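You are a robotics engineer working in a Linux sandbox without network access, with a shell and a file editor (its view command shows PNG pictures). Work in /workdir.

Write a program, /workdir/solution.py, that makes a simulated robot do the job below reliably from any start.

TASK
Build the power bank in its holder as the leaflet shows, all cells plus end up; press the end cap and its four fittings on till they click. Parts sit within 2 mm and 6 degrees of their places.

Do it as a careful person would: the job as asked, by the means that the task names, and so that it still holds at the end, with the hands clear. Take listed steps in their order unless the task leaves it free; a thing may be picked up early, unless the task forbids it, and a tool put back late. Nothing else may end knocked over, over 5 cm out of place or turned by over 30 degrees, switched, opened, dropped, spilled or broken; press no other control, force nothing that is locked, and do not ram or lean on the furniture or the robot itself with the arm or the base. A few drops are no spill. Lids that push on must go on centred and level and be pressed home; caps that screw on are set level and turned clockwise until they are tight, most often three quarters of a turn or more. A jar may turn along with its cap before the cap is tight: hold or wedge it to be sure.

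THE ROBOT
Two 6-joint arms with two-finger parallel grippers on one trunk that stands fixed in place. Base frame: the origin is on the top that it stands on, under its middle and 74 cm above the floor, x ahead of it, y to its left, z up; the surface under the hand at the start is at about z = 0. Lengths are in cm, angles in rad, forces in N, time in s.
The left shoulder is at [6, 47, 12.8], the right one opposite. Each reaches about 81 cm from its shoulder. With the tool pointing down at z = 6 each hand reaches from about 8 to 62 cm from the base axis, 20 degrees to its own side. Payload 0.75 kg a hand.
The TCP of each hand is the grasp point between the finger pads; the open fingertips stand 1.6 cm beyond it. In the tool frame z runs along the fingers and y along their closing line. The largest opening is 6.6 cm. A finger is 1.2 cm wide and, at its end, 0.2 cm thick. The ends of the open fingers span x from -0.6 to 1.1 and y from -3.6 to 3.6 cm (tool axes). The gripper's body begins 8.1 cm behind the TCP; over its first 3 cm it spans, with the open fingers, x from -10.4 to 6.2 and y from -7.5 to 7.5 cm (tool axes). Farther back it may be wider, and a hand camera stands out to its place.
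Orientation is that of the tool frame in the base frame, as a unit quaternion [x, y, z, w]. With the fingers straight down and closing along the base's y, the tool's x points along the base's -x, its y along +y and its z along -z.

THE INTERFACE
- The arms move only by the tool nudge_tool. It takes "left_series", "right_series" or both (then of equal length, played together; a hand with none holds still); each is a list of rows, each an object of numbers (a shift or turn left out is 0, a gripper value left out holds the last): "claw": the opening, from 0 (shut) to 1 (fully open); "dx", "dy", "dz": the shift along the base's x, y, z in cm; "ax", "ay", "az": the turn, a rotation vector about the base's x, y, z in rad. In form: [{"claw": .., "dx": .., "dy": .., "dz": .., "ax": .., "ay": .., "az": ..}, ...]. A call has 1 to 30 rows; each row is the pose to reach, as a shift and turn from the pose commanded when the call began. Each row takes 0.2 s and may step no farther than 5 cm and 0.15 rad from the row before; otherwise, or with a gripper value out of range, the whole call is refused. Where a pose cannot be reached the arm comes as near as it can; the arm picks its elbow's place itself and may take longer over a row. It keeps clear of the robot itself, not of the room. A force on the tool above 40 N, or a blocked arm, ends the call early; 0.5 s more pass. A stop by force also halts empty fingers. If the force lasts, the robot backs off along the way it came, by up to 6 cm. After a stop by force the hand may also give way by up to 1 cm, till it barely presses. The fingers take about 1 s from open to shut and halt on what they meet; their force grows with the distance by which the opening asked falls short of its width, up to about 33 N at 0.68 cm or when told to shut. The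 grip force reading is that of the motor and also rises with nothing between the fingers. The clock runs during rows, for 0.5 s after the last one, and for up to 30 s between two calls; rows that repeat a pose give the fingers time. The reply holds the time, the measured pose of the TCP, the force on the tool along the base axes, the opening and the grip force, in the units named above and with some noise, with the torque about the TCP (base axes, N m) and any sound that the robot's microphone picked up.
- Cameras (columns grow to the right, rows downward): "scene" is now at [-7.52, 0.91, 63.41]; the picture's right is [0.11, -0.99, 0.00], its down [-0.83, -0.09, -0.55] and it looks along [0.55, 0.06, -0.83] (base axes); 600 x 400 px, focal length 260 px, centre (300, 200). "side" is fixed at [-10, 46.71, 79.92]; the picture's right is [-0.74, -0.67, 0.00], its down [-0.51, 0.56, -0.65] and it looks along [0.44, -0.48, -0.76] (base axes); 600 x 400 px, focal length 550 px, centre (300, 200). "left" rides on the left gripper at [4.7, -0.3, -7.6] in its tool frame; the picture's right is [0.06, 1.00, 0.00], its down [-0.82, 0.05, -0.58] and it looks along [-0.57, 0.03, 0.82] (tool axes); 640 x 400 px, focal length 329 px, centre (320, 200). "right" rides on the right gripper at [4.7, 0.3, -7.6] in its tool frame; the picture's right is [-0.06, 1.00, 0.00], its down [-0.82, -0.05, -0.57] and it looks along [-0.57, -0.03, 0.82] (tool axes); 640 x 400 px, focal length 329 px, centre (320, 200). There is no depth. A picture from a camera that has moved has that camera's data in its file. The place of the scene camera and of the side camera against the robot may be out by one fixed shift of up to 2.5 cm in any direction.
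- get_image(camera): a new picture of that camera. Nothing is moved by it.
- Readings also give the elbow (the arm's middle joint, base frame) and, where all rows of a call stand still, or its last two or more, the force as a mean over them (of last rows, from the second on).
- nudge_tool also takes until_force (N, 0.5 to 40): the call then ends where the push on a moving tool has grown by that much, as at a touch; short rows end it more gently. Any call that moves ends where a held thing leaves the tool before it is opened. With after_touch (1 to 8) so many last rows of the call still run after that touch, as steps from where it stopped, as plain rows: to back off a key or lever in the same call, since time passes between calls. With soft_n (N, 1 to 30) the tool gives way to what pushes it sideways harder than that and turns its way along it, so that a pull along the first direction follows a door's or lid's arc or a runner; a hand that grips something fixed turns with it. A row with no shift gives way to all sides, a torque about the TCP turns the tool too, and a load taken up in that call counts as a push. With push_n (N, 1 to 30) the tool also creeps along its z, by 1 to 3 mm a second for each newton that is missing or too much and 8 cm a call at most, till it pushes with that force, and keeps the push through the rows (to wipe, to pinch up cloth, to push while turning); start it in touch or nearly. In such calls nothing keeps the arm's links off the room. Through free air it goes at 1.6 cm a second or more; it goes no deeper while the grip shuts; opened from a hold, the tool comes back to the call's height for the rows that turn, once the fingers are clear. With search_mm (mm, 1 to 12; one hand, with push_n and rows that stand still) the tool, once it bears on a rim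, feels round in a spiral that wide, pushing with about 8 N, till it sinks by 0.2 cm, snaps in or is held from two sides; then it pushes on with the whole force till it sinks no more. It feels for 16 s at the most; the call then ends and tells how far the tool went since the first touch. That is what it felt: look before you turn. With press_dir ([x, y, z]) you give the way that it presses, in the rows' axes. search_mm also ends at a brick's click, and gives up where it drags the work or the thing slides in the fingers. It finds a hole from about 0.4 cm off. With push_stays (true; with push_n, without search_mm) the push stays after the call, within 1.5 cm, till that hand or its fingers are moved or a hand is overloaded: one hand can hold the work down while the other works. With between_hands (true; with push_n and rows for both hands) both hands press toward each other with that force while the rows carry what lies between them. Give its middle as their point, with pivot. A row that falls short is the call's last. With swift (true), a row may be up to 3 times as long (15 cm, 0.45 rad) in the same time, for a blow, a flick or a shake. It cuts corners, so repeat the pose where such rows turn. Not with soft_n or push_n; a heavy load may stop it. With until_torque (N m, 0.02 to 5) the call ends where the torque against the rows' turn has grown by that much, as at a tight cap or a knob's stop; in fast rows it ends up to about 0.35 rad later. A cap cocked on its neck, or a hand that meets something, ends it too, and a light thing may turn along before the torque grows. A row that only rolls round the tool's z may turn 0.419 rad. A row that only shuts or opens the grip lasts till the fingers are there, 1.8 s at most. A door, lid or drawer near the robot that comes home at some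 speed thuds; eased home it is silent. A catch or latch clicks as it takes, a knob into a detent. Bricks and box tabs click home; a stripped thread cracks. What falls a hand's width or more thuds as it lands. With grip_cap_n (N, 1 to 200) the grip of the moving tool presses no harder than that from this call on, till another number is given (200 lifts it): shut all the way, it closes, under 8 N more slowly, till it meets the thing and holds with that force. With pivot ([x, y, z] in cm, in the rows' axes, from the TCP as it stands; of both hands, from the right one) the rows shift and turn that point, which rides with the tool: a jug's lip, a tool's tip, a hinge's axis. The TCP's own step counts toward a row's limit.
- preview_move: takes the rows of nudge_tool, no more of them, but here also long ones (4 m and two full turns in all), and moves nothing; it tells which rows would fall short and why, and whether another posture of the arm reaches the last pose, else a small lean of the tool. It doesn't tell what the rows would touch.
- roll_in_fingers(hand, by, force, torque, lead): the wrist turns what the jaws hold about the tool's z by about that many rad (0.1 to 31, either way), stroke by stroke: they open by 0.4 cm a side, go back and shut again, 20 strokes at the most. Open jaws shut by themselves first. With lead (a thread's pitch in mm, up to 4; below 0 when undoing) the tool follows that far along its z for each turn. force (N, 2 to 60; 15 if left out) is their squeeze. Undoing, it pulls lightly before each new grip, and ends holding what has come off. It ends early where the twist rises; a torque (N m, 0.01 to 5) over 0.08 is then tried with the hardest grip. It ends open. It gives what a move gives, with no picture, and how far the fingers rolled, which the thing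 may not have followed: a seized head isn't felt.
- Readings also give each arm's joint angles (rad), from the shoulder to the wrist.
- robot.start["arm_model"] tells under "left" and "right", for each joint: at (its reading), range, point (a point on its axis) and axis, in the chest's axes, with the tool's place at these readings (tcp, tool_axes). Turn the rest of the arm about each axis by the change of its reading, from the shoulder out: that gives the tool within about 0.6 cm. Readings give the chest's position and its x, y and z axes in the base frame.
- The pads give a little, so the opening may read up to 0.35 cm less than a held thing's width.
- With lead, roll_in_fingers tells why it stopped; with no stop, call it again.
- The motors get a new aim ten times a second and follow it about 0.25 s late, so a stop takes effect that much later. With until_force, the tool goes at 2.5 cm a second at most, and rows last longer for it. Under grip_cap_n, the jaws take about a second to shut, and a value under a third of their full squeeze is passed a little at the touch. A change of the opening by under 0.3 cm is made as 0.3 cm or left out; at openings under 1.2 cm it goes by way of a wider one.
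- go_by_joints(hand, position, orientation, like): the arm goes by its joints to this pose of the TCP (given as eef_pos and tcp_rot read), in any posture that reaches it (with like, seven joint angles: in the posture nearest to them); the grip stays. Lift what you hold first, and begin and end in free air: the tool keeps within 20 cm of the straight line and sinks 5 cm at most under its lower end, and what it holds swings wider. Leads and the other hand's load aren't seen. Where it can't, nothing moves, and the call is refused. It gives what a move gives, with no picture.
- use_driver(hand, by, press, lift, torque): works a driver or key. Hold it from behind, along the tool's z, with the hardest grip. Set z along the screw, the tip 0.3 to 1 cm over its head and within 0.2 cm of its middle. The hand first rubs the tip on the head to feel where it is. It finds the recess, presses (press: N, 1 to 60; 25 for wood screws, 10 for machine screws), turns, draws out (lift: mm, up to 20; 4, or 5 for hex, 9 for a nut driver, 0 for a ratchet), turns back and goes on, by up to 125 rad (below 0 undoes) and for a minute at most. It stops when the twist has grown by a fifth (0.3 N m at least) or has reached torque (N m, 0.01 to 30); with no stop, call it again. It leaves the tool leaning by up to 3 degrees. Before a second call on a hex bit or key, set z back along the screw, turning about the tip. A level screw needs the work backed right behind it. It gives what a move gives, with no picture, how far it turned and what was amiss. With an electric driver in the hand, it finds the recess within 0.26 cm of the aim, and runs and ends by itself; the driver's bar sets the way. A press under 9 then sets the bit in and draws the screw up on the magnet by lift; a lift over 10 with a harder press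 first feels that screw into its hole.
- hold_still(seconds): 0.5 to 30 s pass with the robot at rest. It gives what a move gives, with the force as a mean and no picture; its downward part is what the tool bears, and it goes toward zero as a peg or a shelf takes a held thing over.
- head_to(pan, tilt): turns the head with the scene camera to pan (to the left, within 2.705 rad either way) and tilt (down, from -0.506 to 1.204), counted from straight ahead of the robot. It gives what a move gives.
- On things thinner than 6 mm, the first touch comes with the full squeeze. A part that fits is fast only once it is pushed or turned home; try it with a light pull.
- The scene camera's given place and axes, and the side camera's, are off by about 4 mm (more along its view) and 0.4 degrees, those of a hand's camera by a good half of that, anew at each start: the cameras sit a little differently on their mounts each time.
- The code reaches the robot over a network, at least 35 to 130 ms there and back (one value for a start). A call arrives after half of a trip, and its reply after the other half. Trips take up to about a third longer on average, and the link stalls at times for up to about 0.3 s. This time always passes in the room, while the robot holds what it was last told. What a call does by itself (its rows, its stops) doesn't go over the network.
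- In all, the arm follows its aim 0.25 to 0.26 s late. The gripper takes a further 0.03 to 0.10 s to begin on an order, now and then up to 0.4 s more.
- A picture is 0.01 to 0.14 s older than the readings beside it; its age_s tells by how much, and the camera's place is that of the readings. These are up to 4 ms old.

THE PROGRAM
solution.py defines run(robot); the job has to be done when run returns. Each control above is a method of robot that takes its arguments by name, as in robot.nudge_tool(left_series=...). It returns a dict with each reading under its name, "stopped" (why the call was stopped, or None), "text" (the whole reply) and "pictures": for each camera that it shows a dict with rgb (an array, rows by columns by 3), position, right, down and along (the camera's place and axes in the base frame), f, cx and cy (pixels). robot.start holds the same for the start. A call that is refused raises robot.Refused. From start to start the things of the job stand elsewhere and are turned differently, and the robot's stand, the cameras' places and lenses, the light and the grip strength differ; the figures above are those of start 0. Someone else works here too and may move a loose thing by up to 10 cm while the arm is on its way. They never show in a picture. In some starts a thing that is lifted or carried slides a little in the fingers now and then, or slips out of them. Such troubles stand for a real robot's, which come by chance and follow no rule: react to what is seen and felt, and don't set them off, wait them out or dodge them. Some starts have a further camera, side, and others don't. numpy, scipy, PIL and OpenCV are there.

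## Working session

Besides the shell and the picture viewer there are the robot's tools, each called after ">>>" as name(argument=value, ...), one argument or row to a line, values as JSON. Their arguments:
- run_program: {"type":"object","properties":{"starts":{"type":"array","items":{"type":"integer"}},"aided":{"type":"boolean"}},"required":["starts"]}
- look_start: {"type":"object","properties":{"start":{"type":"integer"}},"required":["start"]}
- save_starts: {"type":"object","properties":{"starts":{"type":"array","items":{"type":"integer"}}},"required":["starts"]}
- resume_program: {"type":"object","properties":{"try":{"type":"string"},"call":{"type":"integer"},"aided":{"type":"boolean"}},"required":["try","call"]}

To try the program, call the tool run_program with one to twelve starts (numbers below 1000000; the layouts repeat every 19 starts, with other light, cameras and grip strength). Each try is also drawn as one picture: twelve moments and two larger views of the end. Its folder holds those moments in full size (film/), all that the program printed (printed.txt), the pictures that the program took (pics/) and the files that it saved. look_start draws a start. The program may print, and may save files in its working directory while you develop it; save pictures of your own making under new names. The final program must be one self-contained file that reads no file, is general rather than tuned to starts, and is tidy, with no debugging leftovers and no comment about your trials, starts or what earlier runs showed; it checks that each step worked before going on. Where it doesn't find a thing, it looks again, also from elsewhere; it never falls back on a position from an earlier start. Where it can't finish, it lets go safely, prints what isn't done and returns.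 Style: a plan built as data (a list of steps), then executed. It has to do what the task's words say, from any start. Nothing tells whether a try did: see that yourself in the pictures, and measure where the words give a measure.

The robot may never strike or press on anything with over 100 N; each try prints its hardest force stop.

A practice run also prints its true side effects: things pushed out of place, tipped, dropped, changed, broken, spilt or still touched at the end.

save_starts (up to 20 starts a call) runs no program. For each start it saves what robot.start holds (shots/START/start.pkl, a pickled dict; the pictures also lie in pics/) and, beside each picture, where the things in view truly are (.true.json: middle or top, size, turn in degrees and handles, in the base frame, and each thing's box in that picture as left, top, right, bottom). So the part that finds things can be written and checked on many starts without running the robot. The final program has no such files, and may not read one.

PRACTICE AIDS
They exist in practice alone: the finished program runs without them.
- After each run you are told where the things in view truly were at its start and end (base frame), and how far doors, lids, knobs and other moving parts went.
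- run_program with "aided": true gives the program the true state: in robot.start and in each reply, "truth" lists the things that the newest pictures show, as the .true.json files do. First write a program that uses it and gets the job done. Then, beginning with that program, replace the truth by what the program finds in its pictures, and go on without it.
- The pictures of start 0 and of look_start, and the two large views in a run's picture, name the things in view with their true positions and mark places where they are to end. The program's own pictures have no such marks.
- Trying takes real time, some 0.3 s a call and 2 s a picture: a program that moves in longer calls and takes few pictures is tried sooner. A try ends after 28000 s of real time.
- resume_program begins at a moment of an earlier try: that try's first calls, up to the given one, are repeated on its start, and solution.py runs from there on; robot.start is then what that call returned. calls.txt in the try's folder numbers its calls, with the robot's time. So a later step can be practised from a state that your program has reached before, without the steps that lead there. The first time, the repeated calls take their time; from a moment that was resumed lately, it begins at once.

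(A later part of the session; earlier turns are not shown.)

>>> run_program(
  starts=[2],
  aided=true,
)

```text
start 2: the program ran to its end; ended at 143 s after 87 calls; force stops 0; side effects: pb cell3 is still touched; picture: runs/015_start2/film.png
truly, at the start (base frame, cm): purple cell middle [26.6, 20.2, 3.9], turned -90.0 degrees; purple cell middle [18.2, 15.3, 0.9], turned 89.0 degrees; purple cell middle [19.5, 6.9, 3.3], turned 161.0 degrees; purple cell middle [49.2, 21.9, 3.6], turned -107.0 degrees; purple cell middle [32.0, 16.0, 3.9], turned -90.0 degrees; purple cell middle [32.0, 11.8, 3.9], turned -90.0 degrees; orange cell spacer middle [25.2, 25.6, 1.0], turned 8.0 degrees; contact strip middle [45.8, 23.5, 1.1], turned -92.0 degrees; green charge board middle [39.8, 7.5, 1.4], turned -88.0 degrees; charge gauge middle [45.8, 7.5, 1.3], turned -90.0 degrees; blue aluminium sleeve middle [44.0, -9.6, 3.8], turned -89.0 degrees; white end cap middle [37.8, -21.5, 1.5], turned -90.0 degrees; rubber port cover middle [13.9, -23.9, 0.6], turned 63.0 degrees; rubber port cover middle [26.2, -19.2, 0.9], turned -81.0 degrees; red power button middle [27.4, -26.2, 0.9], turned 174.0 degrees; yellow torch lens middle [19.2, -12.9, 0.6], turned 11.0 degrees
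truly, at the end (base frame, cm): purple cell middle [26.6, 20.2, 3.9], turned -90.0 degrees; purple cell middle [18.2, 15.3, 0.9], turned 89.0 degrees; purple cell middle [30.4, -6.5, 4.8], turned -150.0 degrees; purple cell middle [49.1, 22.2, 6.8], turned -107.0 degrees; purple cell middle [32.0, 16.0, 3.9], turned -90.0 degrees; purple cell middle [32.0, 11.8, 3.9], turned -90.0 degrees; orange cell spacer middle [25.2, 25.6, 1.0], turned 8.0 degrees; contact strip middle [45.8, 23.5, 1.1], turned -92.0 degrees; green charge board middle [39.8, 7.5, 1.4], turned -88.0 degrees; charge gauge middle [45.8, 7.5, 1.3], turned -90.0 degrees; blue aluminium sleeve middle [44.0, -9.6, 3.8], turned -89.0 degrees; white end cap middle [37.8, -21.5, 1.5], turned -90.0 degrees; rubber port cover middle [13.9, -23.9, 0.6], turned 63.0 degrees; rubber port cover middle [26.2, -19.2, 0.9], turned -81.0 degrees; red power button middle [27.4, -26.2, 0.9], turned 174.0 degrees; yellow torch lens middle [19.2, -12.9, 0.6], turned 11.0 degrees
failed
```

```bash
cd /workdir; head -90 runs/015_start2/log.txt
```

```text
calibrated [ 0.19  0.48 -0.24 -2.13  1.07 -0.57] [ 4.52 -0.34 -7.28 -0.49 -0.46  1.46] [30.21 -1.12  0.3 ] 43.34374666213989
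calibrated [ 1.76 -0.01  0.24 -4.53 -1.49 -0.39] [ 4.82  0.42 -7.64 -0.47 -0.5   1.58] [30.21 -1.12  0.3 ] 88.87653493881226
STEP cell 37 right [19.5   6.9   0.05] turn -2.0943951023931953 gap 1.4 lean 10 time 90
  locate 39 cell agree 1.00 moved [-0.6  3.1 -1. ] mm [ 0.2 -0.3 -0. ] deg at [19.44  7.21 -0.05] tilt 0.4
  locate 41 cell agree 1.00 moved [-0.1  0.1 -0.3] mm [-0.1 -0.  -0. ] deg at [19.43  7.22 -0.08] tilt 0.3
   creep 43 z 7.92 err [ 0.1  0.3 -0.7] mm [ 0.  -0.1  0.3] deg F [0.2, 1.2, 5.2]
   creep 44 z 7.22 err [-0.8 -0.4  0.7] mm [ 0.2 -0.3  0.4] deg F [0.7, 2.4, 5.9]
   creep 45 z 6.67 err [0.5 0.4 0.6] mm [ 0.1 -0.2  0.6] deg F [0.2, 2.3, 5.0]
   creep 46 z 6.22 err [-0.3  0.7 -0.3] mm [ 0.2 -0.3  0.7] deg F [1.7, 2.6, 5.5]
  grip 49 agree 0.9058823529411765 moved [-0.  -0.1 -0. ] mm [ 0.5  0.1 -0.1] deg w 1.7
  grip 51 agree 1.0 moved [ 0.1 -0.   0.1] mm [ 0.  0. -0.] deg w 1.7
  locate 51 base agree 1.00 moved [ 0.3 -0.  -0.3] mm [-0.  0.  0.] deg at [30.24 -1.12  1.07] tilt 0.0
  grip 53 agree 1.0 moved [ 0.  0. -0.] mm [-0.1  0.2  0. ] deg w 1.7
  locate 53 base agree 0.86 moved [ 0.1 -0.3  0.3] mm [-0.1 -0.   0. ] deg at [30.25 -1.15  1.11] tilt 0.1
  grip 55 agree 1.0 moved [0. 0. 0.] mm [-0.  0. -0.] deg w 1.7
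  locate 55 base agree 0.83 moved [ 0.1  0.  -0. ] mm [-0.  -0.1 -0. ] deg at [30.25 -1.15  1.11] tilt 0.1
   creep 56 z 11.76 err [-0.7 -0.   0. ] mm [ 0.2 -0.1 -0. ] deg F [11.5, 15.6, 0.6]
   creep 57 z 11.16 err [ 1.6 -0.8  4.9] mm [ 0.4 -0.3  0.2] deg F [-3.3, -3.3, 0.6]
   creep 58 z 10.66 err [0.  0.5 1.4] mm [ 0.5 -0.5  0.3] deg F [2.0, 0.6, 4.0]
   creep 59 z 10.21 err [-0.5 -0.2 -0.3] mm [ 0.4 -0.5  0.5] deg F [1.4, 0.3, 4.0]
   creep 60 z 9.81 err [-0.  -1.7  0.2] mm [ 0.4 -0.5  0.6] deg F [0.9, 2.4, 4.4]
   creep 62 z 11.76 err [-1.2  0.9  3.6] mm [0.1 0.2 0.5] deg F [-8.6, -10.4, -1.1]
   creep 63 z 11.16 err [1.6 1.3 1.8] mm [ 0.4 -0.6 -0.1] deg F [2.3, 2.1, 4.6]
   creep 64 z 10.66 err [0.2 0.6 0.6] mm [ 0.3 -0.7 -0.1] deg F [1.5, 2.1, 4.4]
   creep 65 z 10.21 err [0.5 0.3 1.1] mm [ 0.4 -0.8  0. ] deg F [1.1, 0.6, 4.2]
   creep 66 z 9.81 err [-0.4 -0.4 -0.6] mm [ 0.4 -0.8  0.1] deg F [2.1, 1.4, 5.5]
   creep 67 z 9.36 err [-0.3 -0.2 -0.1] mm [ 0.4 -0.8  0.2] deg F [1.8, 1.6, 5.6]
   creep 68 z 8.73 err [-0.1  0.3 -0.5] mm [ 0.4 -0.7  0.2] deg F [0.2, 0.9, 4.6]
   creep 69 z 8.10 err [ 0.  -0.1 -0.2] mm [ 0.5 -0.7  0.6] deg F [1.0, 2.3, 5.2]
   creep 70 z 7.46 err [-0.2  0.5  0.8] mm [ 0.5 -0.8  0.5] deg F [1.0, 0.7, 4.1]
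  locate 74 base agree 0.79 moved [ 0.2  0.2 -0.1] mm [-0. -0. -0.] deg at [30.27 -1.13  1.09] tilt 0.1
  locate 74 cell agree 1.00 moved [ 0.4  0.1 -0.1] mm [-0.   0.4  0. ] deg at [30.38 -6.17  1.48] tilt 0.6
RESULT [-0.2 -1.3 -0.2] mm [-0.5  0.5 59.8] deg
STEP cell 74 left [49.2  21.9   0.35] turn -1.0471975511965976 gap 1.4 lean 10 time 145
  locate 77 cell agree 1.00 moved [-2.4  5.1 -0.5] mm [-0.3 -0.1 -0. ] deg at [48.96 22.41  0.3 ] tilt 0.3
  locate 79 cell agree 1.00 moved [ 0.  -0.  -0.3] mm [ 0.  0. -0.] deg at [48.96 22.41  0.27] tilt 0.2
   creep 81 z 8.28 err [1.  0.4 1.7] mm [ 0.1 -0.2  0. ] deg F [3.3, -1.1, 4.6]
   creep 82 z 7.58 err [-0.4  0.1  0.7] mm [ 0.1 -0.2 -0. ] deg F [3.3, -0.3, 5.2]
   creep 83 z 7.03 err [-0.5 -0.4 -0.3] mm [ 0.2 -0.3 -0. ] deg F [3.1, -0.8, 5.3]
   creep 84 z 6.58 err [-0.9 -0.3  0. ] mm [ 0.2 -0.3 -0.1] deg F [2.6, -1.8, 6.1]
  grip 87 agree 0.9444444444444444 moved [-0.1  0.1  0.1] mm [-0.5  0.1  0.1] deg w 1.7
Traceback (most recent call last):
  File "solution.py", line 1187, in run
    b.pick(m); b.place(m,step); log('RESULT',v6(log6(inv(b.one(step.on).T@flat(*step.at,m.turn))@m.thing.T)))
               ~~~~~~~^^^^^^^^
  File "solution.py", line 1075, in place
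    self.travel(arm, raised(pose(offset) @ T, step.depth + 2.8))
    ~~~~~~~~~~~^^^^^^^^^^^^^^^^^^^^^^^^^^^^^^^^^^^^^^^^^^^^^^^^^
  File "solution.py", line 865, in travel
    self.go(arm, T, width, rest)
    ~~~~~~~^^^^^^^^^^^^^^^^^^^^^
  File "solution.py", line 872, in go
    raise Trouble('the %s arm has no free way' % arm.side)
<run_path>.Trouble: the left arm has no free way
```

```bash
cd /workdir && ls -la . src dev && wc -l src/*.py
```

```text
.:
total 96
drwxr-xr-x  9 agent agent  4096 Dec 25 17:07 .
drwxr-xr-x 22 root  root   4096 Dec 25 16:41 ..
drwxr-xr-x  2 agent agent  4096 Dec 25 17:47 dev
drwxr-xr-x  2 agent agent  4096 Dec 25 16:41 pics
drwxr-xr-x 19 agent agent  4096 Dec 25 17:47 runs
drwxr-xr-x 21 agent agent  4096 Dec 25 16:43 shots
-rw-r--r--  1 agent agent 54785 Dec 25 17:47 solution.py
drwxr-xr-x  2 agent agent  4096 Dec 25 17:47 src
drwxr-xr-x  3 agent agent  4096 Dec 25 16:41 start0
drwxr-xr-x  2 agent agent  4096 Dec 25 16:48 v

dev:
total 164
drwxr-xr-x 2 agent agent  4096 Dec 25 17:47 .
drwxr-xr-x 9 agent agent  4096 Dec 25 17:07 ..
-rw-r--r-- 1 agent agent   671 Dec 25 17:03 an1.py
-rw-r--r-- 1 agent agent   333 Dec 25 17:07 an2.py
-rw-r--r-- 1 agent agent   540 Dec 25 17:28 an3.py
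-rw-r--r-- 1 agent agent   628 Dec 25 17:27 an4.py
-rw-r--r-- 1 agent agent  2659 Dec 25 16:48 base0.py
-rwxr-xr-x 1 agent agent   326 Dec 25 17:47 build.sh
-rw-r--r-- 1 agent agent  2265 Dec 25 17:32 bundle.py
-rw-r--r-- 1 agent agent  1435 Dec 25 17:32 cal1.py
-rw-r--r-- 1 agent agent  1010 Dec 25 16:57 cal2.py
-rw-r--r-- 1 agent agent  1464 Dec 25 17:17 cal3.py
-rw-r--r-- 1 agent agent  2721 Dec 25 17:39 cal4.py
-rw-r--r-- 1 agent agent  2072 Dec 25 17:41 cal5.py
-rw-r--r-- 1 agent agent  2199 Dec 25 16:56 fing.py
-rw-r--r-- 1 agent agent  2044 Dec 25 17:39 fing2.py
-rw-r--r-- 1 agent agent  3496 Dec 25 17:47 hooks.py
-rw-r--r-- 1 agent agent  1208 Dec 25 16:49 kin0.py
-rw-r--r-- 1 agent agent  5305 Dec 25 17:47 parts_D.py
-rw-r--r-- 1 agent agent 51170 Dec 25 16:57 poses0.pkl
-rw-r--r-- 1 agent agent  1660 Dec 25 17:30 rect.py
-rw-r--r-- 1 agent agent  1433 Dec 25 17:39 sets.pkl
-rw-r--r-- 1 agent agent   724 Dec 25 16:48 sheet.py
-rw-r--r-- 1 agent agent  1201 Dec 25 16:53 vis.py
-rw-r--r-- 1 agent agent  3085 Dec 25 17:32 x_collect.py
-rw-r--r-- 1 agent agent   959 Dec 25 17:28 x_servo.py
-rw-r--r-- 1 agent agent  1171 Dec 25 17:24 x_servo2.py
-rw-r--r-- 1 agent agent   784 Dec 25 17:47 x_t1.py

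src:
total 80
drwxr-xr-x 2 agent agent  4096 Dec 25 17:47 .
drwxr-xr-x 9 agent agent  4096 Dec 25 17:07 ..
-rw-r--r-- 1 agent agent  2442 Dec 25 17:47 10_geom.py
-rw-r--r-- 1 agent agent  5231 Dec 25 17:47 20_solid.py
-rw-r--r-- 1 agent agent  5254 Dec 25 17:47 30_parts.py
-rw-r--r-- 1 agent agent 10023 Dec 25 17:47 40_fit.py
-rw-r--r-- 1 agent agent  2586 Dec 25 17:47 45_hand.py
-rw-r--r-- 1 agent agent  8532 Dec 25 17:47 50_arm.py
-rw-r--r-- 1 agent agent  3318 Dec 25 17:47 55_space.py
-rw-r--r-- 1 agent agent  6219 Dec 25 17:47 60_bench.py
-rw-r--r-- 1 agent agent  6041 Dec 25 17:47 80_skills.py
-rw-r--r-- 1 agent agent   842 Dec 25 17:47 90_plan.py
  104 src/10_geom.py
  105 src/20_solid.py
  102 src/30_parts.py
  216 src/40_fit.py
   48 src/45_hand.py
  178 src/50_arm.py
   69 src/55_space.py
  121 src/60_bench.py
  135 src/80_skills.py
   22 src/90_plan.py
 1100 total
```

```bash
cd /workdir && cat src/10_geom.py src/20_solid.py src/30_parts.py
```

```text
from dataclasses import dataclass

import numpy as np
import cv2
from scipy.linalg import block_diag
from scipy.ndimage import gaussian_filter1d
from scipy.optimize import least_squares
from scipy.spatial.transform import Rotation

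# ---------------------------------------------------------------- geometry
# Lengths are in cm.  A pose is a 4 x 4 matrix.

EX, EY, EZ = np.eye(3)
DEG = np.pi / 180


def unit(v):
    v = np.asarray(v, float)
    return v / np.maximum(np.linalg.norm(v, axis=-1, keepdims=True), 1e-12)


def wrap(angle, period=2 * np.pi):
    return (angle + period / 2) % period - period / 2


def pose(t=(0, 0, 0), rot=None):
    T = np.eye(4)
    T[:3, 3] = t
    if rot is not None:
        T[:3, :3] = rot
    return T


def shift(x=0.0, y=0.0, z=0.0):
    return pose((x, y, z))


def turn(vector):
    return cv2.Rodrigues(np.asarray(vector, float))[0]


def turn_vector(rot):
    axis = np.array([rot[2, 1] - rot[1, 2], rot[0, 2] - rot[2, 0], rot[1, 0] - rot[0, 1]]) / 2
    sine, cosine = np.linalg.norm(axis), (np.trace(rot) - 1) / 2
    if cosine < -0.9:
        return Rotation.from_matrix(rot).as_rotvec()
    return axis * (np.arctan2(sine, cosine) / max(sine, 1e-12))


def spin(axis, angle):
    return pose(rot=turn(np.asarray(axis) * angle))


def flat(x, y, z, yaw=0.0):
    return shift(x, y, z) @ spin(EZ, yaw)


def inv(T):
    return pose(-T[:3, :3].T @ T[:3, 3], T[:3, :3].T)


def apply(T, points):
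    return np.asarray(points, float) @ T[:3, :3].T + T[:3, 3]


def step6(v):
    """The pose of a shift and a rotation vector."""
    return pose(v[:3], turn(v[3:]))


def log6(T):
    return np.r_[T[:3, 3], turn_vector(T[:3, :3])]


def tidy(T):
    return step6(log6(T))


def gap6(A, B):
    """Shift and rotation vector, in base axes, that take pose A to pose B."""
    return np.r_[B[:3, 3] - A[:3, 3], turn_vector(B[:3, :3] @ A[:3, :3].T)]


def moved(T, v):
    """Pose T after a shift and a turn about its own origin, both in base axes."""
    return pose(T[:3, 3] + v[:3], turn(v[3:]) @ T[:3, :3])


def raised(T, height):
    return shift(z=height) @ T


def tool_pose(point, heading, lean=0.0):
    """The tool with its camera looking toward `heading`, and its fingers leaning that way by `lean`."""
    return pose(point) @ spin(EZ, heading) @ spin(EY, np.pi - lean)


def yaw_of(T):
    return np.arctan2(T[1, 0], T[0, 0])


def tilt_of(T):
    return np.arccos(np.clip(T[2, 2], -1, 1))


# ---------------------------------------------------------------- shapes

COLOUR = dict(
    wood=(.70, .57, .40), teal=(.12, .58, .63), steel=(.27, .27, .29), base=(.20, .20, .21),
    bore=(.03, .03, .03), brass=(.72, .57, .25), white=(.85, .85, .85), grey=(.45, .45, .45),
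    purple=(.45, .30, .68), orange=(.85, .47, .17), green=(.13, .38, .22), blue=(.12, .28, .60),
    red=(.75, .15, .13), yellow=(.85, .75, .27), black=(.10, .10, .10), brown=(.45, .30, .20),
    tin=(.55, .55, .55), gold=(.62, .52, .25), navy=(.06, .12, .30))


def disc(r, x=0.0, y=0.0, n=24):
    a = np.arange(n) * 2 * np.pi / n
    return np.c_[np.cos(a), np.sin(a)] * r / np.cos(np.pi / n) ** (2 / 3) + (x, y)


def rect(w, h, x=0.0, y=0.0, r=0.0):
    quarters = []
    for k, (sx, sy) in enumerate(((1, 1), (-1, 1), (-1, -1), (1, -1))):
        a = (k + np.linspace(0, 1, 5 if r else 1)) * np.pi / 2
        quarters.append(np.c_[np.cos(a), np.sin(a)] * r + (sx * (w / 2 - r) + x, sy * (h / 2 - r) + y))
    return np.vstack(quarters)


class Slab:
    """An outline with holes, drawn out from z0 to z1.  `edges` tells which of its edges are fitted:
    t(op), b(ottom), v(ertical), h(ole tops), f(eet of holes).  A rounded slab shows only its outline."""

    def __init__(self, outline, z0, z1, colour, holes=(), side=None, wall=None, edges='tbvhf', rounded=False):
        rings = [np.asarray(outline, float)] + [h[::-1] for h in holes]
        self.a = np.vstack(rings)
        self.e = np.vstack([np.roll(r, -1, 0) - r for r in rings])
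        self.before = np.vstack([r - np.roll(r, 1, 0) for r in rings])
        self.in_hole = np.arange(len(self.a)) >= len(rings[0])
        self.z0, self.z1, self.edges = z0, z1, edges
        self.lo, self.hi = np.r_[self.a.min(0), z0], np.r_[self.a.max(0), z1]
        light = (0.85, 0.85, 0.85) if rounded else (1.0, 0.6, 0.48)
        self.paint = np.array([COLOUR[c or colour] for c in (colour, side, wall)]) * np.array(light)[:, None]

    def cast(self, o, d):
        """For rays from o along d: the indices of those that hit, their range and their colour."""
        with np.errstate(divide='ignore', invalid='ignore'):
            t0, t1 = (self.lo - o) / d, (self.hi - o) / d
            leave = np.maximum(t0, t1).min(1)
            rays = np.flatnonzero((np.minimum(t0, t1).max(1) <= leave) & (leave > 0))
            if not len(rays):
                return rays, rays, np.zeros((0, 3))
            d = d[rays]
            w = self.a - o[:2]
            det = d[:, :1] * self.e[:, 1] - d[:, 1:2] * self.e[:, 0]
            t = (w[:, 0] * self.e[:, 1] - w[:, 1] * self.e[:, 0]) / det
            s = (w[:, 0] * d[:, 1:2] - w[:, 1] * d[:, :1]) / det
            crosses = (s >= 0) & (s < 1)
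            z = o[2] + t * d[:, 2:]
            walls = np.where(crosses & (t > 0) & (z >= self.z0) & (z <= self.z1), t, np.inf)
            nearest = walls.argmin(1)
            reach, face = walls.min(1), 1 + self.in_hole[nearest]
            lid = ((self.z1 if o[2] > self.z1 else self.z0) - o[2]) / d[:, 2]
            on_lid = ((crosses & (t > lid[:, None])).sum(1) % 2 == 1) & (lid > 0) & (lid < reach)
        reach, face = np.where(on_lid, lid, reach), np.where(on_lid, 0, face)
        hit = np.isfinite(reach)
        return rays[hit], reach[hit], self.paint[face[hit]]

    def samples(self, eye, pitch):
        """Points along the edges that may show from the eye, with their directions."""
        length = np.linalg.norm(self.e, axis=1)
        along = np.arange(pitch / 2, length.sum(), pitch)
        k = np.searchsorted(np.cumsum(length), along)
        part = (along - np.cumsum(length)[k]) / length[k] + 1
        xy, way = self.a[k] + self.e[k] * part[:, None], np.c_[unit(self.e[k]), np.zeros(len(k))]
        points, ways = [np.zeros((0, 3))], [np.zeros((0, 3))]
        for key, z, hole in (('t', self.z1, False), ('b', self.z0, False),
                             ('h', self.z1, True), ('f', self.z0, True)):
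            if key in self.edges:
                pick = self.in_hole[k] == hole
                points.append(np.c_[xy[pick], np.full(pick.sum(), z)])
                ways.append(way[pick])
        if 'v' in self.edges:
            to_eye = eye[:2] - self.a
            faces = [e[:, 1] * to_eye[:, 0] - e[:, 0] * to_eye[:, 1] > 0 for e in (self.e, self.before)]
            z = np.arange(self.z0 + min(pitch, self.z1 - self.z0) / 2, self.z1, pitch)
            for corner in self.a[(faces[0] != faces[1]) & ~self.in_hole]:
                points.append(np.c_[np.tile(corner, (len(z), 1)), z])
                ways.append(np.tile(EZ, (len(z), 1)))
        return np.vstack(points), np.vstack(ways)


class Body:
    """A shape at a pose."""

    def __init__(self, slabs, T):
        self.slabs, self.T = slabs, T

    @property
    def pos(self):
        return self.T[:3, 3]

    def cast(self, origin, dirs, reach, colour):
        """Updates range and colour of those rays that meet this body first."""
        o, d = apply(inv(self.T), origin), dirs @ self.T[:3, :3]
        for slab in self.slabs:
            rays, t, paint = slab.cast(o, d)
            first = t < reach[rays]
            reach[rays[first]], colour[rays[first]] = t[first], paint[first]

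# ---------------------------------------------------------------- the parts (x is the long axis, z = 0 the foot)

CORNERS = ((1, 1), (1, -1), (-1, 1), (-1, -1))
BORES = (np.arange(6) - 2.5) * 2.058
PORTS, WINDOW, BUTTON, LENS = (-4.41, -2.0), 0.8, 3.3, 5.0


def decal(outline, z, colour, edges='t'):
    return Slab(outline, z - 0.01, z + 0.002, colour, edges=edges)


def corner_pieces(x, y, inner, thick, length, *rest, **more):
    """An L-shaped piece in each corner of the rectangle (+-x, +-y)."""
    ell = np.array([(x, inner), (x, y), (x - length, y), (x - length, y - thick[1]),
                    (x - thick[0], y - thick[1]), (x - thick[0], inner)])
    return [Slab((ell * (sx, sy))[::sx * sy], *rest, **more) for sx, sy in CORNERS]


def knob(colour, stem):
    return [Slab(disc(0.6), 0.55, 1.09, colour, rounded=True), Slab(disc(stem, n=12), 0, 0.55, colour, rounded=True)]


@dataclass(eq=False)
class Kind:
    """`turns`: in how many turns about z it looks the same (0: in all).  `tip`: how low the fingertips grip it."""
    name: str
    size: tuple
    slabs: list
    turns: int = 2
    tip: float = 0.0
    leans: tuple = (0, 6, 12)


MAT = Kind('mat', (68, 28, 0.3), [Slab(rect(68, 28, r=1.0), 0, 0.3, 'teal', edges='tb')])
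RACK = Kind('rack', (12.4, 9.2, 1.5), [
    Slab(rect(12.4, 9.2), 0, 1.5, 'white', [disc(1.0, x, y) for x in (-4.2, 0, 4.2) for y in (-2.7, 2.7)], edges='tbv')])
HOLDER = Kind('holder', (17, 8, 0.8), [
    Slab(rect(17, 8, r=0.57), 0, 0.77, 'steel'),
    *corner_pieces(7.408, 2.293, 0.17, (0.72, 0.72), 2.119, 0.77, 2.0, 'brass')])
BASE = Kind('base', (14.8, 3.6, 2.39), [
    Slab(rect(13.1, 2.9, r=0.45), 0, 1.2, 'base', edges=''),
    Slab(rect(12.638, 2.417, r=0.3), 1.2, 2.39, 'base', [disc(0.939, x) for x in BORES], wall='bore', edges='th')])
CELL = Kind('cell', (1.82, 1.82, 6.5), [
    Slab(disc(0.91), 0.06, 6.44, 'purple', rounded=True), Slab(disc(0.665), 6.44, 6.5, 'white', edges='t')],
    turns=0, tip=4.7, leans=(10, 18, 26, 0))
SPACER = Kind('spacer', (12.63, 2.44, 1.36), [
    Slab(rect(12.63, 2.44, r=0.25), 0, 0.67, 'orange', [rect(12.0, 1.9)], edges='bv'),
    Slab(rect(12.63, 2.44, r=0.25), 0.67, 0.82, 'orange', [disc(0.402, x) for x in BORES], edges='th'),
    *corner_pieces(6.228, 1.181, 0.4, (0.3, 0.15), 0.9, 0.82, 1.36, 'orange', edges='t'),
    *[Slab(rect(1.5, 0.35, 5.1 * sx, 0.85 * sy), 0.82, 1.1, 'orange', edges='') for sx, sy in CORNERS]],
    tip=0.2, leans=(6, 12, 0, 18))
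STRIP = Kind('contact strip', (11.22, 1.11, 0.28), [
    Slab(rect(11.22, 1.11), 0, 0.23, 'brown'), Slab(rect(11.0, 0.8), 0.23, 0.29, 'tin', edges=''),
    *[decal(disc(0.19, x, n=12), 0.29, 'gold') for x in BORES]], tip=-0.12)
BOARD = Kind('board', (11.83, 2.02, 0.8), [
    Slab(rect(11.83, 2.02, r=0.12), 0, 0.16, 'green', edges='tb'),
    *[Slab(rect(1.45, 0.725, x), 0.16, 0.805, 'tin', side='green', edges='t') for x in (-4.425, -2.013)],
    Slab(rect(2.257, 1.464, WINDOW), 0.16, 0.395, 'black', [rect(2.1, 1.3, WINDOW)]),
    Slab(rect(0.615, 0.615, 3.313), 0.16, 0.495, 'tin', side='green', edges='t'),
    Slab(disc(0.205, 5.05, n=12), 0.16, 0.745, 'white')], turns=1, tip=-0.2)
GAUGE = Kind('gauge', (2.02, 1.22, 0.6), [
    Slab(rect(2.02, 1.22), 0, 0.6, 'white'), decal(rect(1.805, 0.995), 0.6, 'base')], turns=1, tip=0.25)
SLEEVE = Kind('sleeve', (13.16, 2.89, 7.1), [
    Slab(rect(13.16, 2.89, r=0.47), 0, 7.1, 'blue', [rect(12.815, 2.545, r=0.3)], wall='navy', edges='tbvh')],
    tip=5.0, leans=(10, 18, 26, 0))
CAP = Kind('end cap', (13.16, 2.93, 1.0), [
    Slab(rect(13.16, 2.93, r=0.52), 0.155, 1.0, 'white', edges='tbv'), Slab(rect(12.6, 2.4), 0, 0.155, 'grey', edges=''),
    *[decal(rect(1.27, 0.565, x), 1.0, 'base') for x in PORTS], decal(rect(2.18, 1.275, 0.81), 1.0, 'black'),
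    decal(disc(0.347, BUTTON, n=16), 1.0, 'base'), decal(disc(0.395, LENS, n=16), 1.0, 'base')],
    turns=1, tip=0.3, leans=(6, 12, 0, 18))
RED = Kind('red button', (1.2, 1.2, 1.15), knob('red', 0.3), turns=0, tip=0.6)
YELLOW = Kind('yellow lens', (1.2, 1.2, 1.15), knob('yellow', 0.35), turns=0, tip=0.6)
COVER = Kind('port cover', (1.68, 0.99, 1.05), [
    Slab(rect(1.68, 0.985, r=0.12), 0.56, 1.02, 'black', rounded=True),
    Slab(rect(1.2, 0.5), 0, 0.56, 'black', rounded=True)], tip=0.6)


class Thing(Body):
    """One part of a kind, where it was last seen."""

    def __init__(self, kind, T):
        super().__init__(kind.slabs, T)
        self.kind, self.built = kind, False

    @property
    def middle(self):
        return apply(self.T, (0, 0, self.kind.size[2] / 2))

    def outline(self):
        """Points all over its box."""
        x, y, z = (np.linspace(-s / 2, s / 2, int(s / 1.5) + 2) for s in self.kind.size)
        grid = np.stack(np.meshgrid(x, y, z + self.kind.size[2] / 2), -1).reshape(-1, 3)
        return grid * (1, 1, 1) if self.kind.turns else grid * (0.8, 0.8, 1)

    def distance(self, points):
        half = np.array(self.kind.size) / 2
        p = np.abs(apply(inv(self.T), points) - (0, 0, half[2]))
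        if self.kind.turns:
            out = p - half
        else:
            out = np.c_[np.hypot(p[:, 0], p[:, 1]) - half[0], p[:, 2] - half[2]]
        return np.linalg.norm(np.maximum(out, 0), axis=1) + np.minimum(out.max(1), 0)
```

```bash
cd /workdir && cat src/40_fit.py src/45_hand.py
```

```text
# ---------------------------------------------------------------- fitting shapes to pictures

class View:
    """A picture with the pose T of its camera; `hand` holds the fingers that stand in it."""

    def __init__(self, picture, T=None, hand=None):
        self.rgb = np.asarray(picture['rgb'], np.float32) / 255
        self.f = picture['f']
        self.centre = np.array([picture['cx'], picture['cy']]) - 0.5
        self.size = np.array(self.rgb.shape[1::-1])
        axes = np.array([picture[k] for k in ('right', 'down', 'along')], float).T
        self.read = pose(picture['position'], Rotation.from_matrix(axes).as_matrix())
        self.T = self.read.copy() if T is None else T
        self.hand = hand

    @property
    def pos(self):
        return self.T[:3, 3]

    def project(self, points):
        p = apply(inv(self.T), points)
        return p[..., :2] / np.maximum(p[..., 2:], 0.5) * self.f + self.centre

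    def rays(self, uv):
        uv = np.asarray(uv, float)
        return np.concatenate([(uv - self.centre) / self.f, np.ones(uv.shape[:-1] + (1,))], -1) @ self.T[:3, :3].T

    def on_level(self, uv, z):
        d = self.rays(uv)
        return self.pos + d * ((z - self.pos[2]) / np.minimum(d[..., 2:], -1e-3))

    def inside(self, uv, margin=0):
        return ((uv >= margin) & (uv <= self.size - 1 - margin)).all(-1)

    def sample(self, uv, image=None):
        uv = np.asarray(uv, np.float32)
        return cv2.remap(self.rgb if image is None else image, uv[..., 0], uv[..., 1], cv2.INTER_LINEAR,
                         borderMode=cv2.BORDER_REPLICATE)

    def look(self, uv, scene):
        """Depth and colour that the scene should show at these pixels."""
        d = self.rays(uv)
        reach = -self.pos[2] / np.minimum(d[:, 2], -1e-3)
        colour = np.tile(COLOUR['wood'], (len(d), 1))
        for body in scene:
            body.cast(self.pos, d, reach, colour)
        if self.hand is not None:
            self.hand.cast(uv, reach, colour)
        return reach, colour


class Edges:
    """The edge points of a body that show in a view, each with the change of colour to expect across it."""

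    def __init__(self, view, body, scene, spacing=4.0):
        self.view, self.body = view, body
        eye = apply(inv(body.T), view.pos)
        found = []
        for slab in body.slabs:
            near = np.linalg.norm(np.clip(eye, slab.lo, slab.hi) - eye)
            found.append(slab.samples(eye, spacing * max(near, 6) / view.f))
        self.p, self.way = (np.vstack(part) for part in zip(*found))
        uv, normal, depth = self.project()
        self.keep(view.inside(uv, 4) & (depth > 2))
        uv, normal, depth = self.project()
        n = len(uv)
        probes = np.vstack([uv + normal * s for s in (-0.4, 0.4, -2.0, 2.0)])
        reach, colour = view.look(probes, scene if body in scene else [body, *scene])
        reach, colour = reach.reshape(4, n), colour.reshape(4, n, 3)
        slack = 0.04 + 2.5 * depth / view.f
        shows = (reach[:2].min(0) > depth - slack) & (np.abs(reach[:2] - depth).min(0) < slack)
        change, wide = colour[1] - colour[0], colour[3] - colour[2]
        alone = np.linalg.norm(change - wide, axis=1) < 0.4 * np.linalg.norm(change, axis=1)
        grey = change.mean(1, keepdims=True)
        hue = [c / (c.mean(1, keepdims=True) + 0.08) for c in colour[:2]]
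        tinted = np.linalg.norm(np.diff(hue[1] - hue[0], axis=1), axis=1)[:, None] > 0.3
        self.tint = unit(np.where(tinted, change - 0.7 * grey, change))
        self.contrast = np.abs((change * self.tint).sum(1))
        self.trust = np.where(alone, 1.0, 0.25) * np.where(tinted[:, 0] | (np.abs(grey[:, 0]) > 0.3), 1.0, 0.6)
        free = ~view.hand.at(view.hand.near, uv) if view.hand is not None else True
        self.keep(shows & free & (self.contrast > 0.05))

    def __len__(self):
        return len(self.p)

    def keep(self, which):
        for key in ('p', 'way', 'tint', 'contrast', 'trust'):
            if hasattr(self, key):
                setattr(self, key, getattr(self, key)[which])

    def project(self):
        to_view = inv(self.view.T) @ self.body.T
        p, way = apply(to_view, self.p), self.way @ to_view[:3, :3].T
        depth = np.maximum(p[:, 2:], 0.5)
        along = unit(way[:, :2] - p[:, :2] * way[:, 2:] / depth)
        return p[:, :2] / depth * self.view.f + self.view.centre, along[:, ::-1] * (1, -1), p[:, 2]

    def slopes(self, span):
        """Offsets across each edge point, and how strongly the picture changes there as expected."""
        uv, normal, _ = self.project()
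        s = np.arange(-span - 2, span + 2.1, 0.5)
        line = uv[:, None] + normal[:, None] * s[:, None]
        aside = normal[:, None, ::-1] * (1, -1)
        profile = sum(self.view.sample(line + aside * k) for k in (-1.2, 0, 1.2)) / 3
        slope = gaussian_filter1d(np.einsum('nsc,nc->ns', profile, self.tint), 1.2, axis=1, order=1) * 2
        level = gaussian_filter1d(profile.mean(2), 3.0, axis=1)
        return s, slope, slope / (0.012 + 0.05 * level + 0.06 * self.contrast[:, None])

    def measure(self, span):
        """Finds each point's edge in the picture: where it lies, and how sure that is."""
        uv, normal, _ = self.project()
        s, slope, strength = self.slopes(span)
        mid, left, right = slope[:, 1:-1], slope[:, :-2], slope[:, 2:]
        strength, s = strength[:, 1:-1], s[1:-1]
        score = np.where((mid > left) & (mid >= right) & (strength > 0.12),
                         np.minimum(np.abs(strength), 2.0) ** 0.7 * np.exp(-(s / span) ** 2), 0)
        row, best = np.arange(len(uv)), score.argmax(1)
        l, m, r = left[row, best], mid[row, best], right[row, best]
        offset = s[best] + np.clip(0.25 * (r - l) / np.maximum(2 * m - l - r, 1e-9), -0.25, 0.25)
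        self.seen, self.normal = uv + normal * offset[:, None], normal
        self.sure = np.where(score[row, best] > 0, np.minimum(strength[row, best], 1.0), 0)

    def misfit(self):
        """The pixel errors, and their derivatives by a motion of the body in the camera's frame."""
        p = apply(inv(self.view.T) @ self.body.T, self.p)
        xy = p[:, :2] / p[:, 2:]
        error = ((xy * self.view.f + self.view.centre - self.seen) * self.normal).sum(1)
        by_shift = np.c_[self.normal, -(xy * self.normal).sum(1)] * self.view.f / p[:, 2:]
        return error, np.c_[by_shift, np.cross(p, by_shift)]

    def agreement(self):
        """The share of the expected edges that the picture shows where they should be."""
        if not len(self):
            return 0.0
        self.measure(2.0)
        good = (np.abs(self.misfit()[0]) < 1.0) * np.minimum(self.sure * 3, 1)
        return float((good * self.trust).sum() / self.trust.sum())


def adjoint(T):
    """Carries a small motion (shift, turn) from the frame T into the frame that T is given in."""
    R, t = T[:3, :3], T[:3, 3]
    return np.block([[R, np.cross(t, R, axisb=0, axisc=0)], [np.zeros((3, 3)), R]])


def spread(cm, deg):
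    """The covariance of a pose that is unsure by these shifts and turns."""
    return np.diag(np.maximum(np.r_[np.broadcast_to(cm, 3), np.broadcast_to(deg, 3) * DEG], 1e-4) ** 2)


class Free:
    """An unknown motion of some views and bodies together, about the frame `about`, with its covariance."""

    def __init__(self, members, about, cov):
        self.members, self.about, self.cov = members, about.copy(), cov
        self.weight, self.x = np.linalg.inv(cov), np.zeros(6)

    def advance(self, dx):
        motion = self.about @ step6(dx) @ inv(self.about)
        self.about = self.about @ step6(dx)
        self.x = self.x + dx
        for member in self.members:
            member.T = tidy(motion @ member.T)


def solve(edges, frees, scale):
    """One robust Gauss-Newton step."""
    H = block_diag(*[f.weight for f in frees])
    g = H @ np.concatenate([f.x for f in frees])
    for e in edges:
        error, by_motion = e.misfit()
        J = np.hstack([by_motion @ adjoint(inv(e.view.T) @ f.about) * ((e.body in f.members) - (e.view in f.members))
                       for f in frees])
        w = e.sure * e.trust / (1 + (error / scale) ** 2) ** 2 / max(scale, 1.0) ** 2
        H += J.T @ (J * w[:, None])
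        g += J.T @ (w * error)
    covariance = np.linalg.inv(H)
    dx = -covariance @ g
    for k, f in enumerate(frees):
        own = slice(6 * k, 6 * k + 6)
        f.advance(dx[own])
        f.cov = covariance[own, own]


def refine(pairs, frees, scene, spans=(6, 4, 2.5, 2)):
    """Moves the unknowns until each (view, body) pair lines up.  Returns the pairs' edges."""
    edges = []
    for k, span in enumerate(spans):
        if k % 2 == 0:
            edges = [Edges(view, body, scene) for view, body in pairs]
        used = [e for e in edges if len(e)]
        for _ in range(2):
            for e in used:
                e.measure(span)
            for _ in range(2):
                solve(used, frees, span * 0.45)
    return edges


def best_slide(edges, reach):
    """The shift in the picture, up to `reach` pixels, at which these edges of one view match best."""
    view = edges[0].view
    uv, normal, _ = (np.concatenate(part) for part in zip(*[e.project() for e in edges]))
    tint, contrast, trust = (np.concatenate([getattr(e, key) for e in edges]) for key in ('tint', 'contrast', 'trust'))
    some = np.arange(len(uv))[::len(uv) // 400 + 1]
    soft = cv2.GaussianBlur(view.rgb, (0, 0), 1.2)
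    steps = np.arange(-reach, reach + 0.1, 1.5)
    slides = np.stack(np.meshgrid(steps, steps), -1).reshape(-1, 2)
    at = uv[some, None] + slides
    across = normal[some, None] * 1.5
    change = np.einsum('nsc,nc->ns', view.sample(at + across, soft) - view.sample(at - across, soft), tint[some])
    score = trust[some] @ np.clip(change / (0.03 + 0.35 * contrast[some, None]), -0.3, 1) / trust[some].sum()
    best = (score * (1 - 0.12 * (slides ** 2).sum(1) / reach ** 2)).argmax()
    return slides[best], score[best]

class Fingers:
    """The outline of both fingers in their own camera's picture.  `mount` is the camera's pose in the tool frame."""

    RIM = np.array([(1.82, 2.59, -3.5), (0.94, 0.0, 1.46), (-0.11, 0.0, 1.46), (-1.88, 0.49, -3.5)])
    ROOT = np.array([(-1.88, 9.0, -3.5), (1.0, 9.0, -3.5)])
    KNUCKLE = np.array([(2.35, 1.0, -4.0), (2.35, 9.0, -4.0), (0.0, 9.0, -5.0), (0.0, 1.0, -5.0)])

    def __init__(self, view, mount, width):
        self.view, self.width = view, width
        self.mask = np.zeros(view.rgb.shape[:2], np.uint8)
        for side in (-1, 1):
            for outline in (np.vstack([self.RIM, self.ROOT]), self.KNUCKLE):
                cv2.fillPoly(self.mask, [np.round(self.pixels(outline, side, mount) * 16).astype(np.int32)], 1, shift=4)
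        self.near = cv2.dilate(self.mask, np.ones((9, 9), np.uint8))

    def pixels(self, points, side, mount):
        p = apply(inv(mount), (points + (0, self.width / 2, 0)) * (1, side, 1))
        return p[:, :2] / p[:, 2:] * self.view.f + self.view.centre

    @staticmethod
    def at(mask, uv):
        return mask[np.clip(np.round(uv[:, 1]).astype(int), 0, mask.shape[0] - 1),
                    np.clip(np.round(uv[:, 0]).astype(int), 0, mask.shape[1] - 1)] > 0

    def cast(self, uv, reach, colour):
        hidden = self.at(self.mask, uv)
        reach[hidden], colour[hidden] = 1.0, COLOUR['black']

    def rims(self, mount):
        """For the three edges at the end of each finger: where it starts, where it ends, and its outward normal."""
        for side in (-1, 1):
            uv = self.pixels(self.RIM, side, mount)
            for a, b in ((uv[1], uv[1] + (uv[0] - uv[1]) * 0.4), (uv[1], uv[2]), (uv[2], uv[2] + (uv[3] - uv[2]) * 0.6)):
                normal = unit((b - a)[::-1] * (1, -1))
                yield a, b, normal * np.sign(normal @ (a - uv.mean(0)))

    def measure(self, mount, span):
        """Finds those edges in the picture."""
        s, self.seen = np.arange(-span, span, 0.1), []
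        for a, b, normal in self.rims(mount):
            points = a + np.linspace(0.2, 0.8, 5)[:, None] * (b - a)
            line = points[:, None] + normal * s[:, None]
            level = sum(self.view.sample(line + normal[::-1] * (k, -k)) for k in range(-2, 3)).mean(2) / 5
            slope = gaussian_filter1d(level, 7, axis=1, order=1) * 10
            self.seen.append((points + normal * s[slope.argmax(1), None])[slope.max(1) > 0.03])

    def misfit(self, mount):
        return np.concatenate([(seen - a) @ normal for (a, _, normal), seen in zip(self.rims(mount), self.seen)])
```

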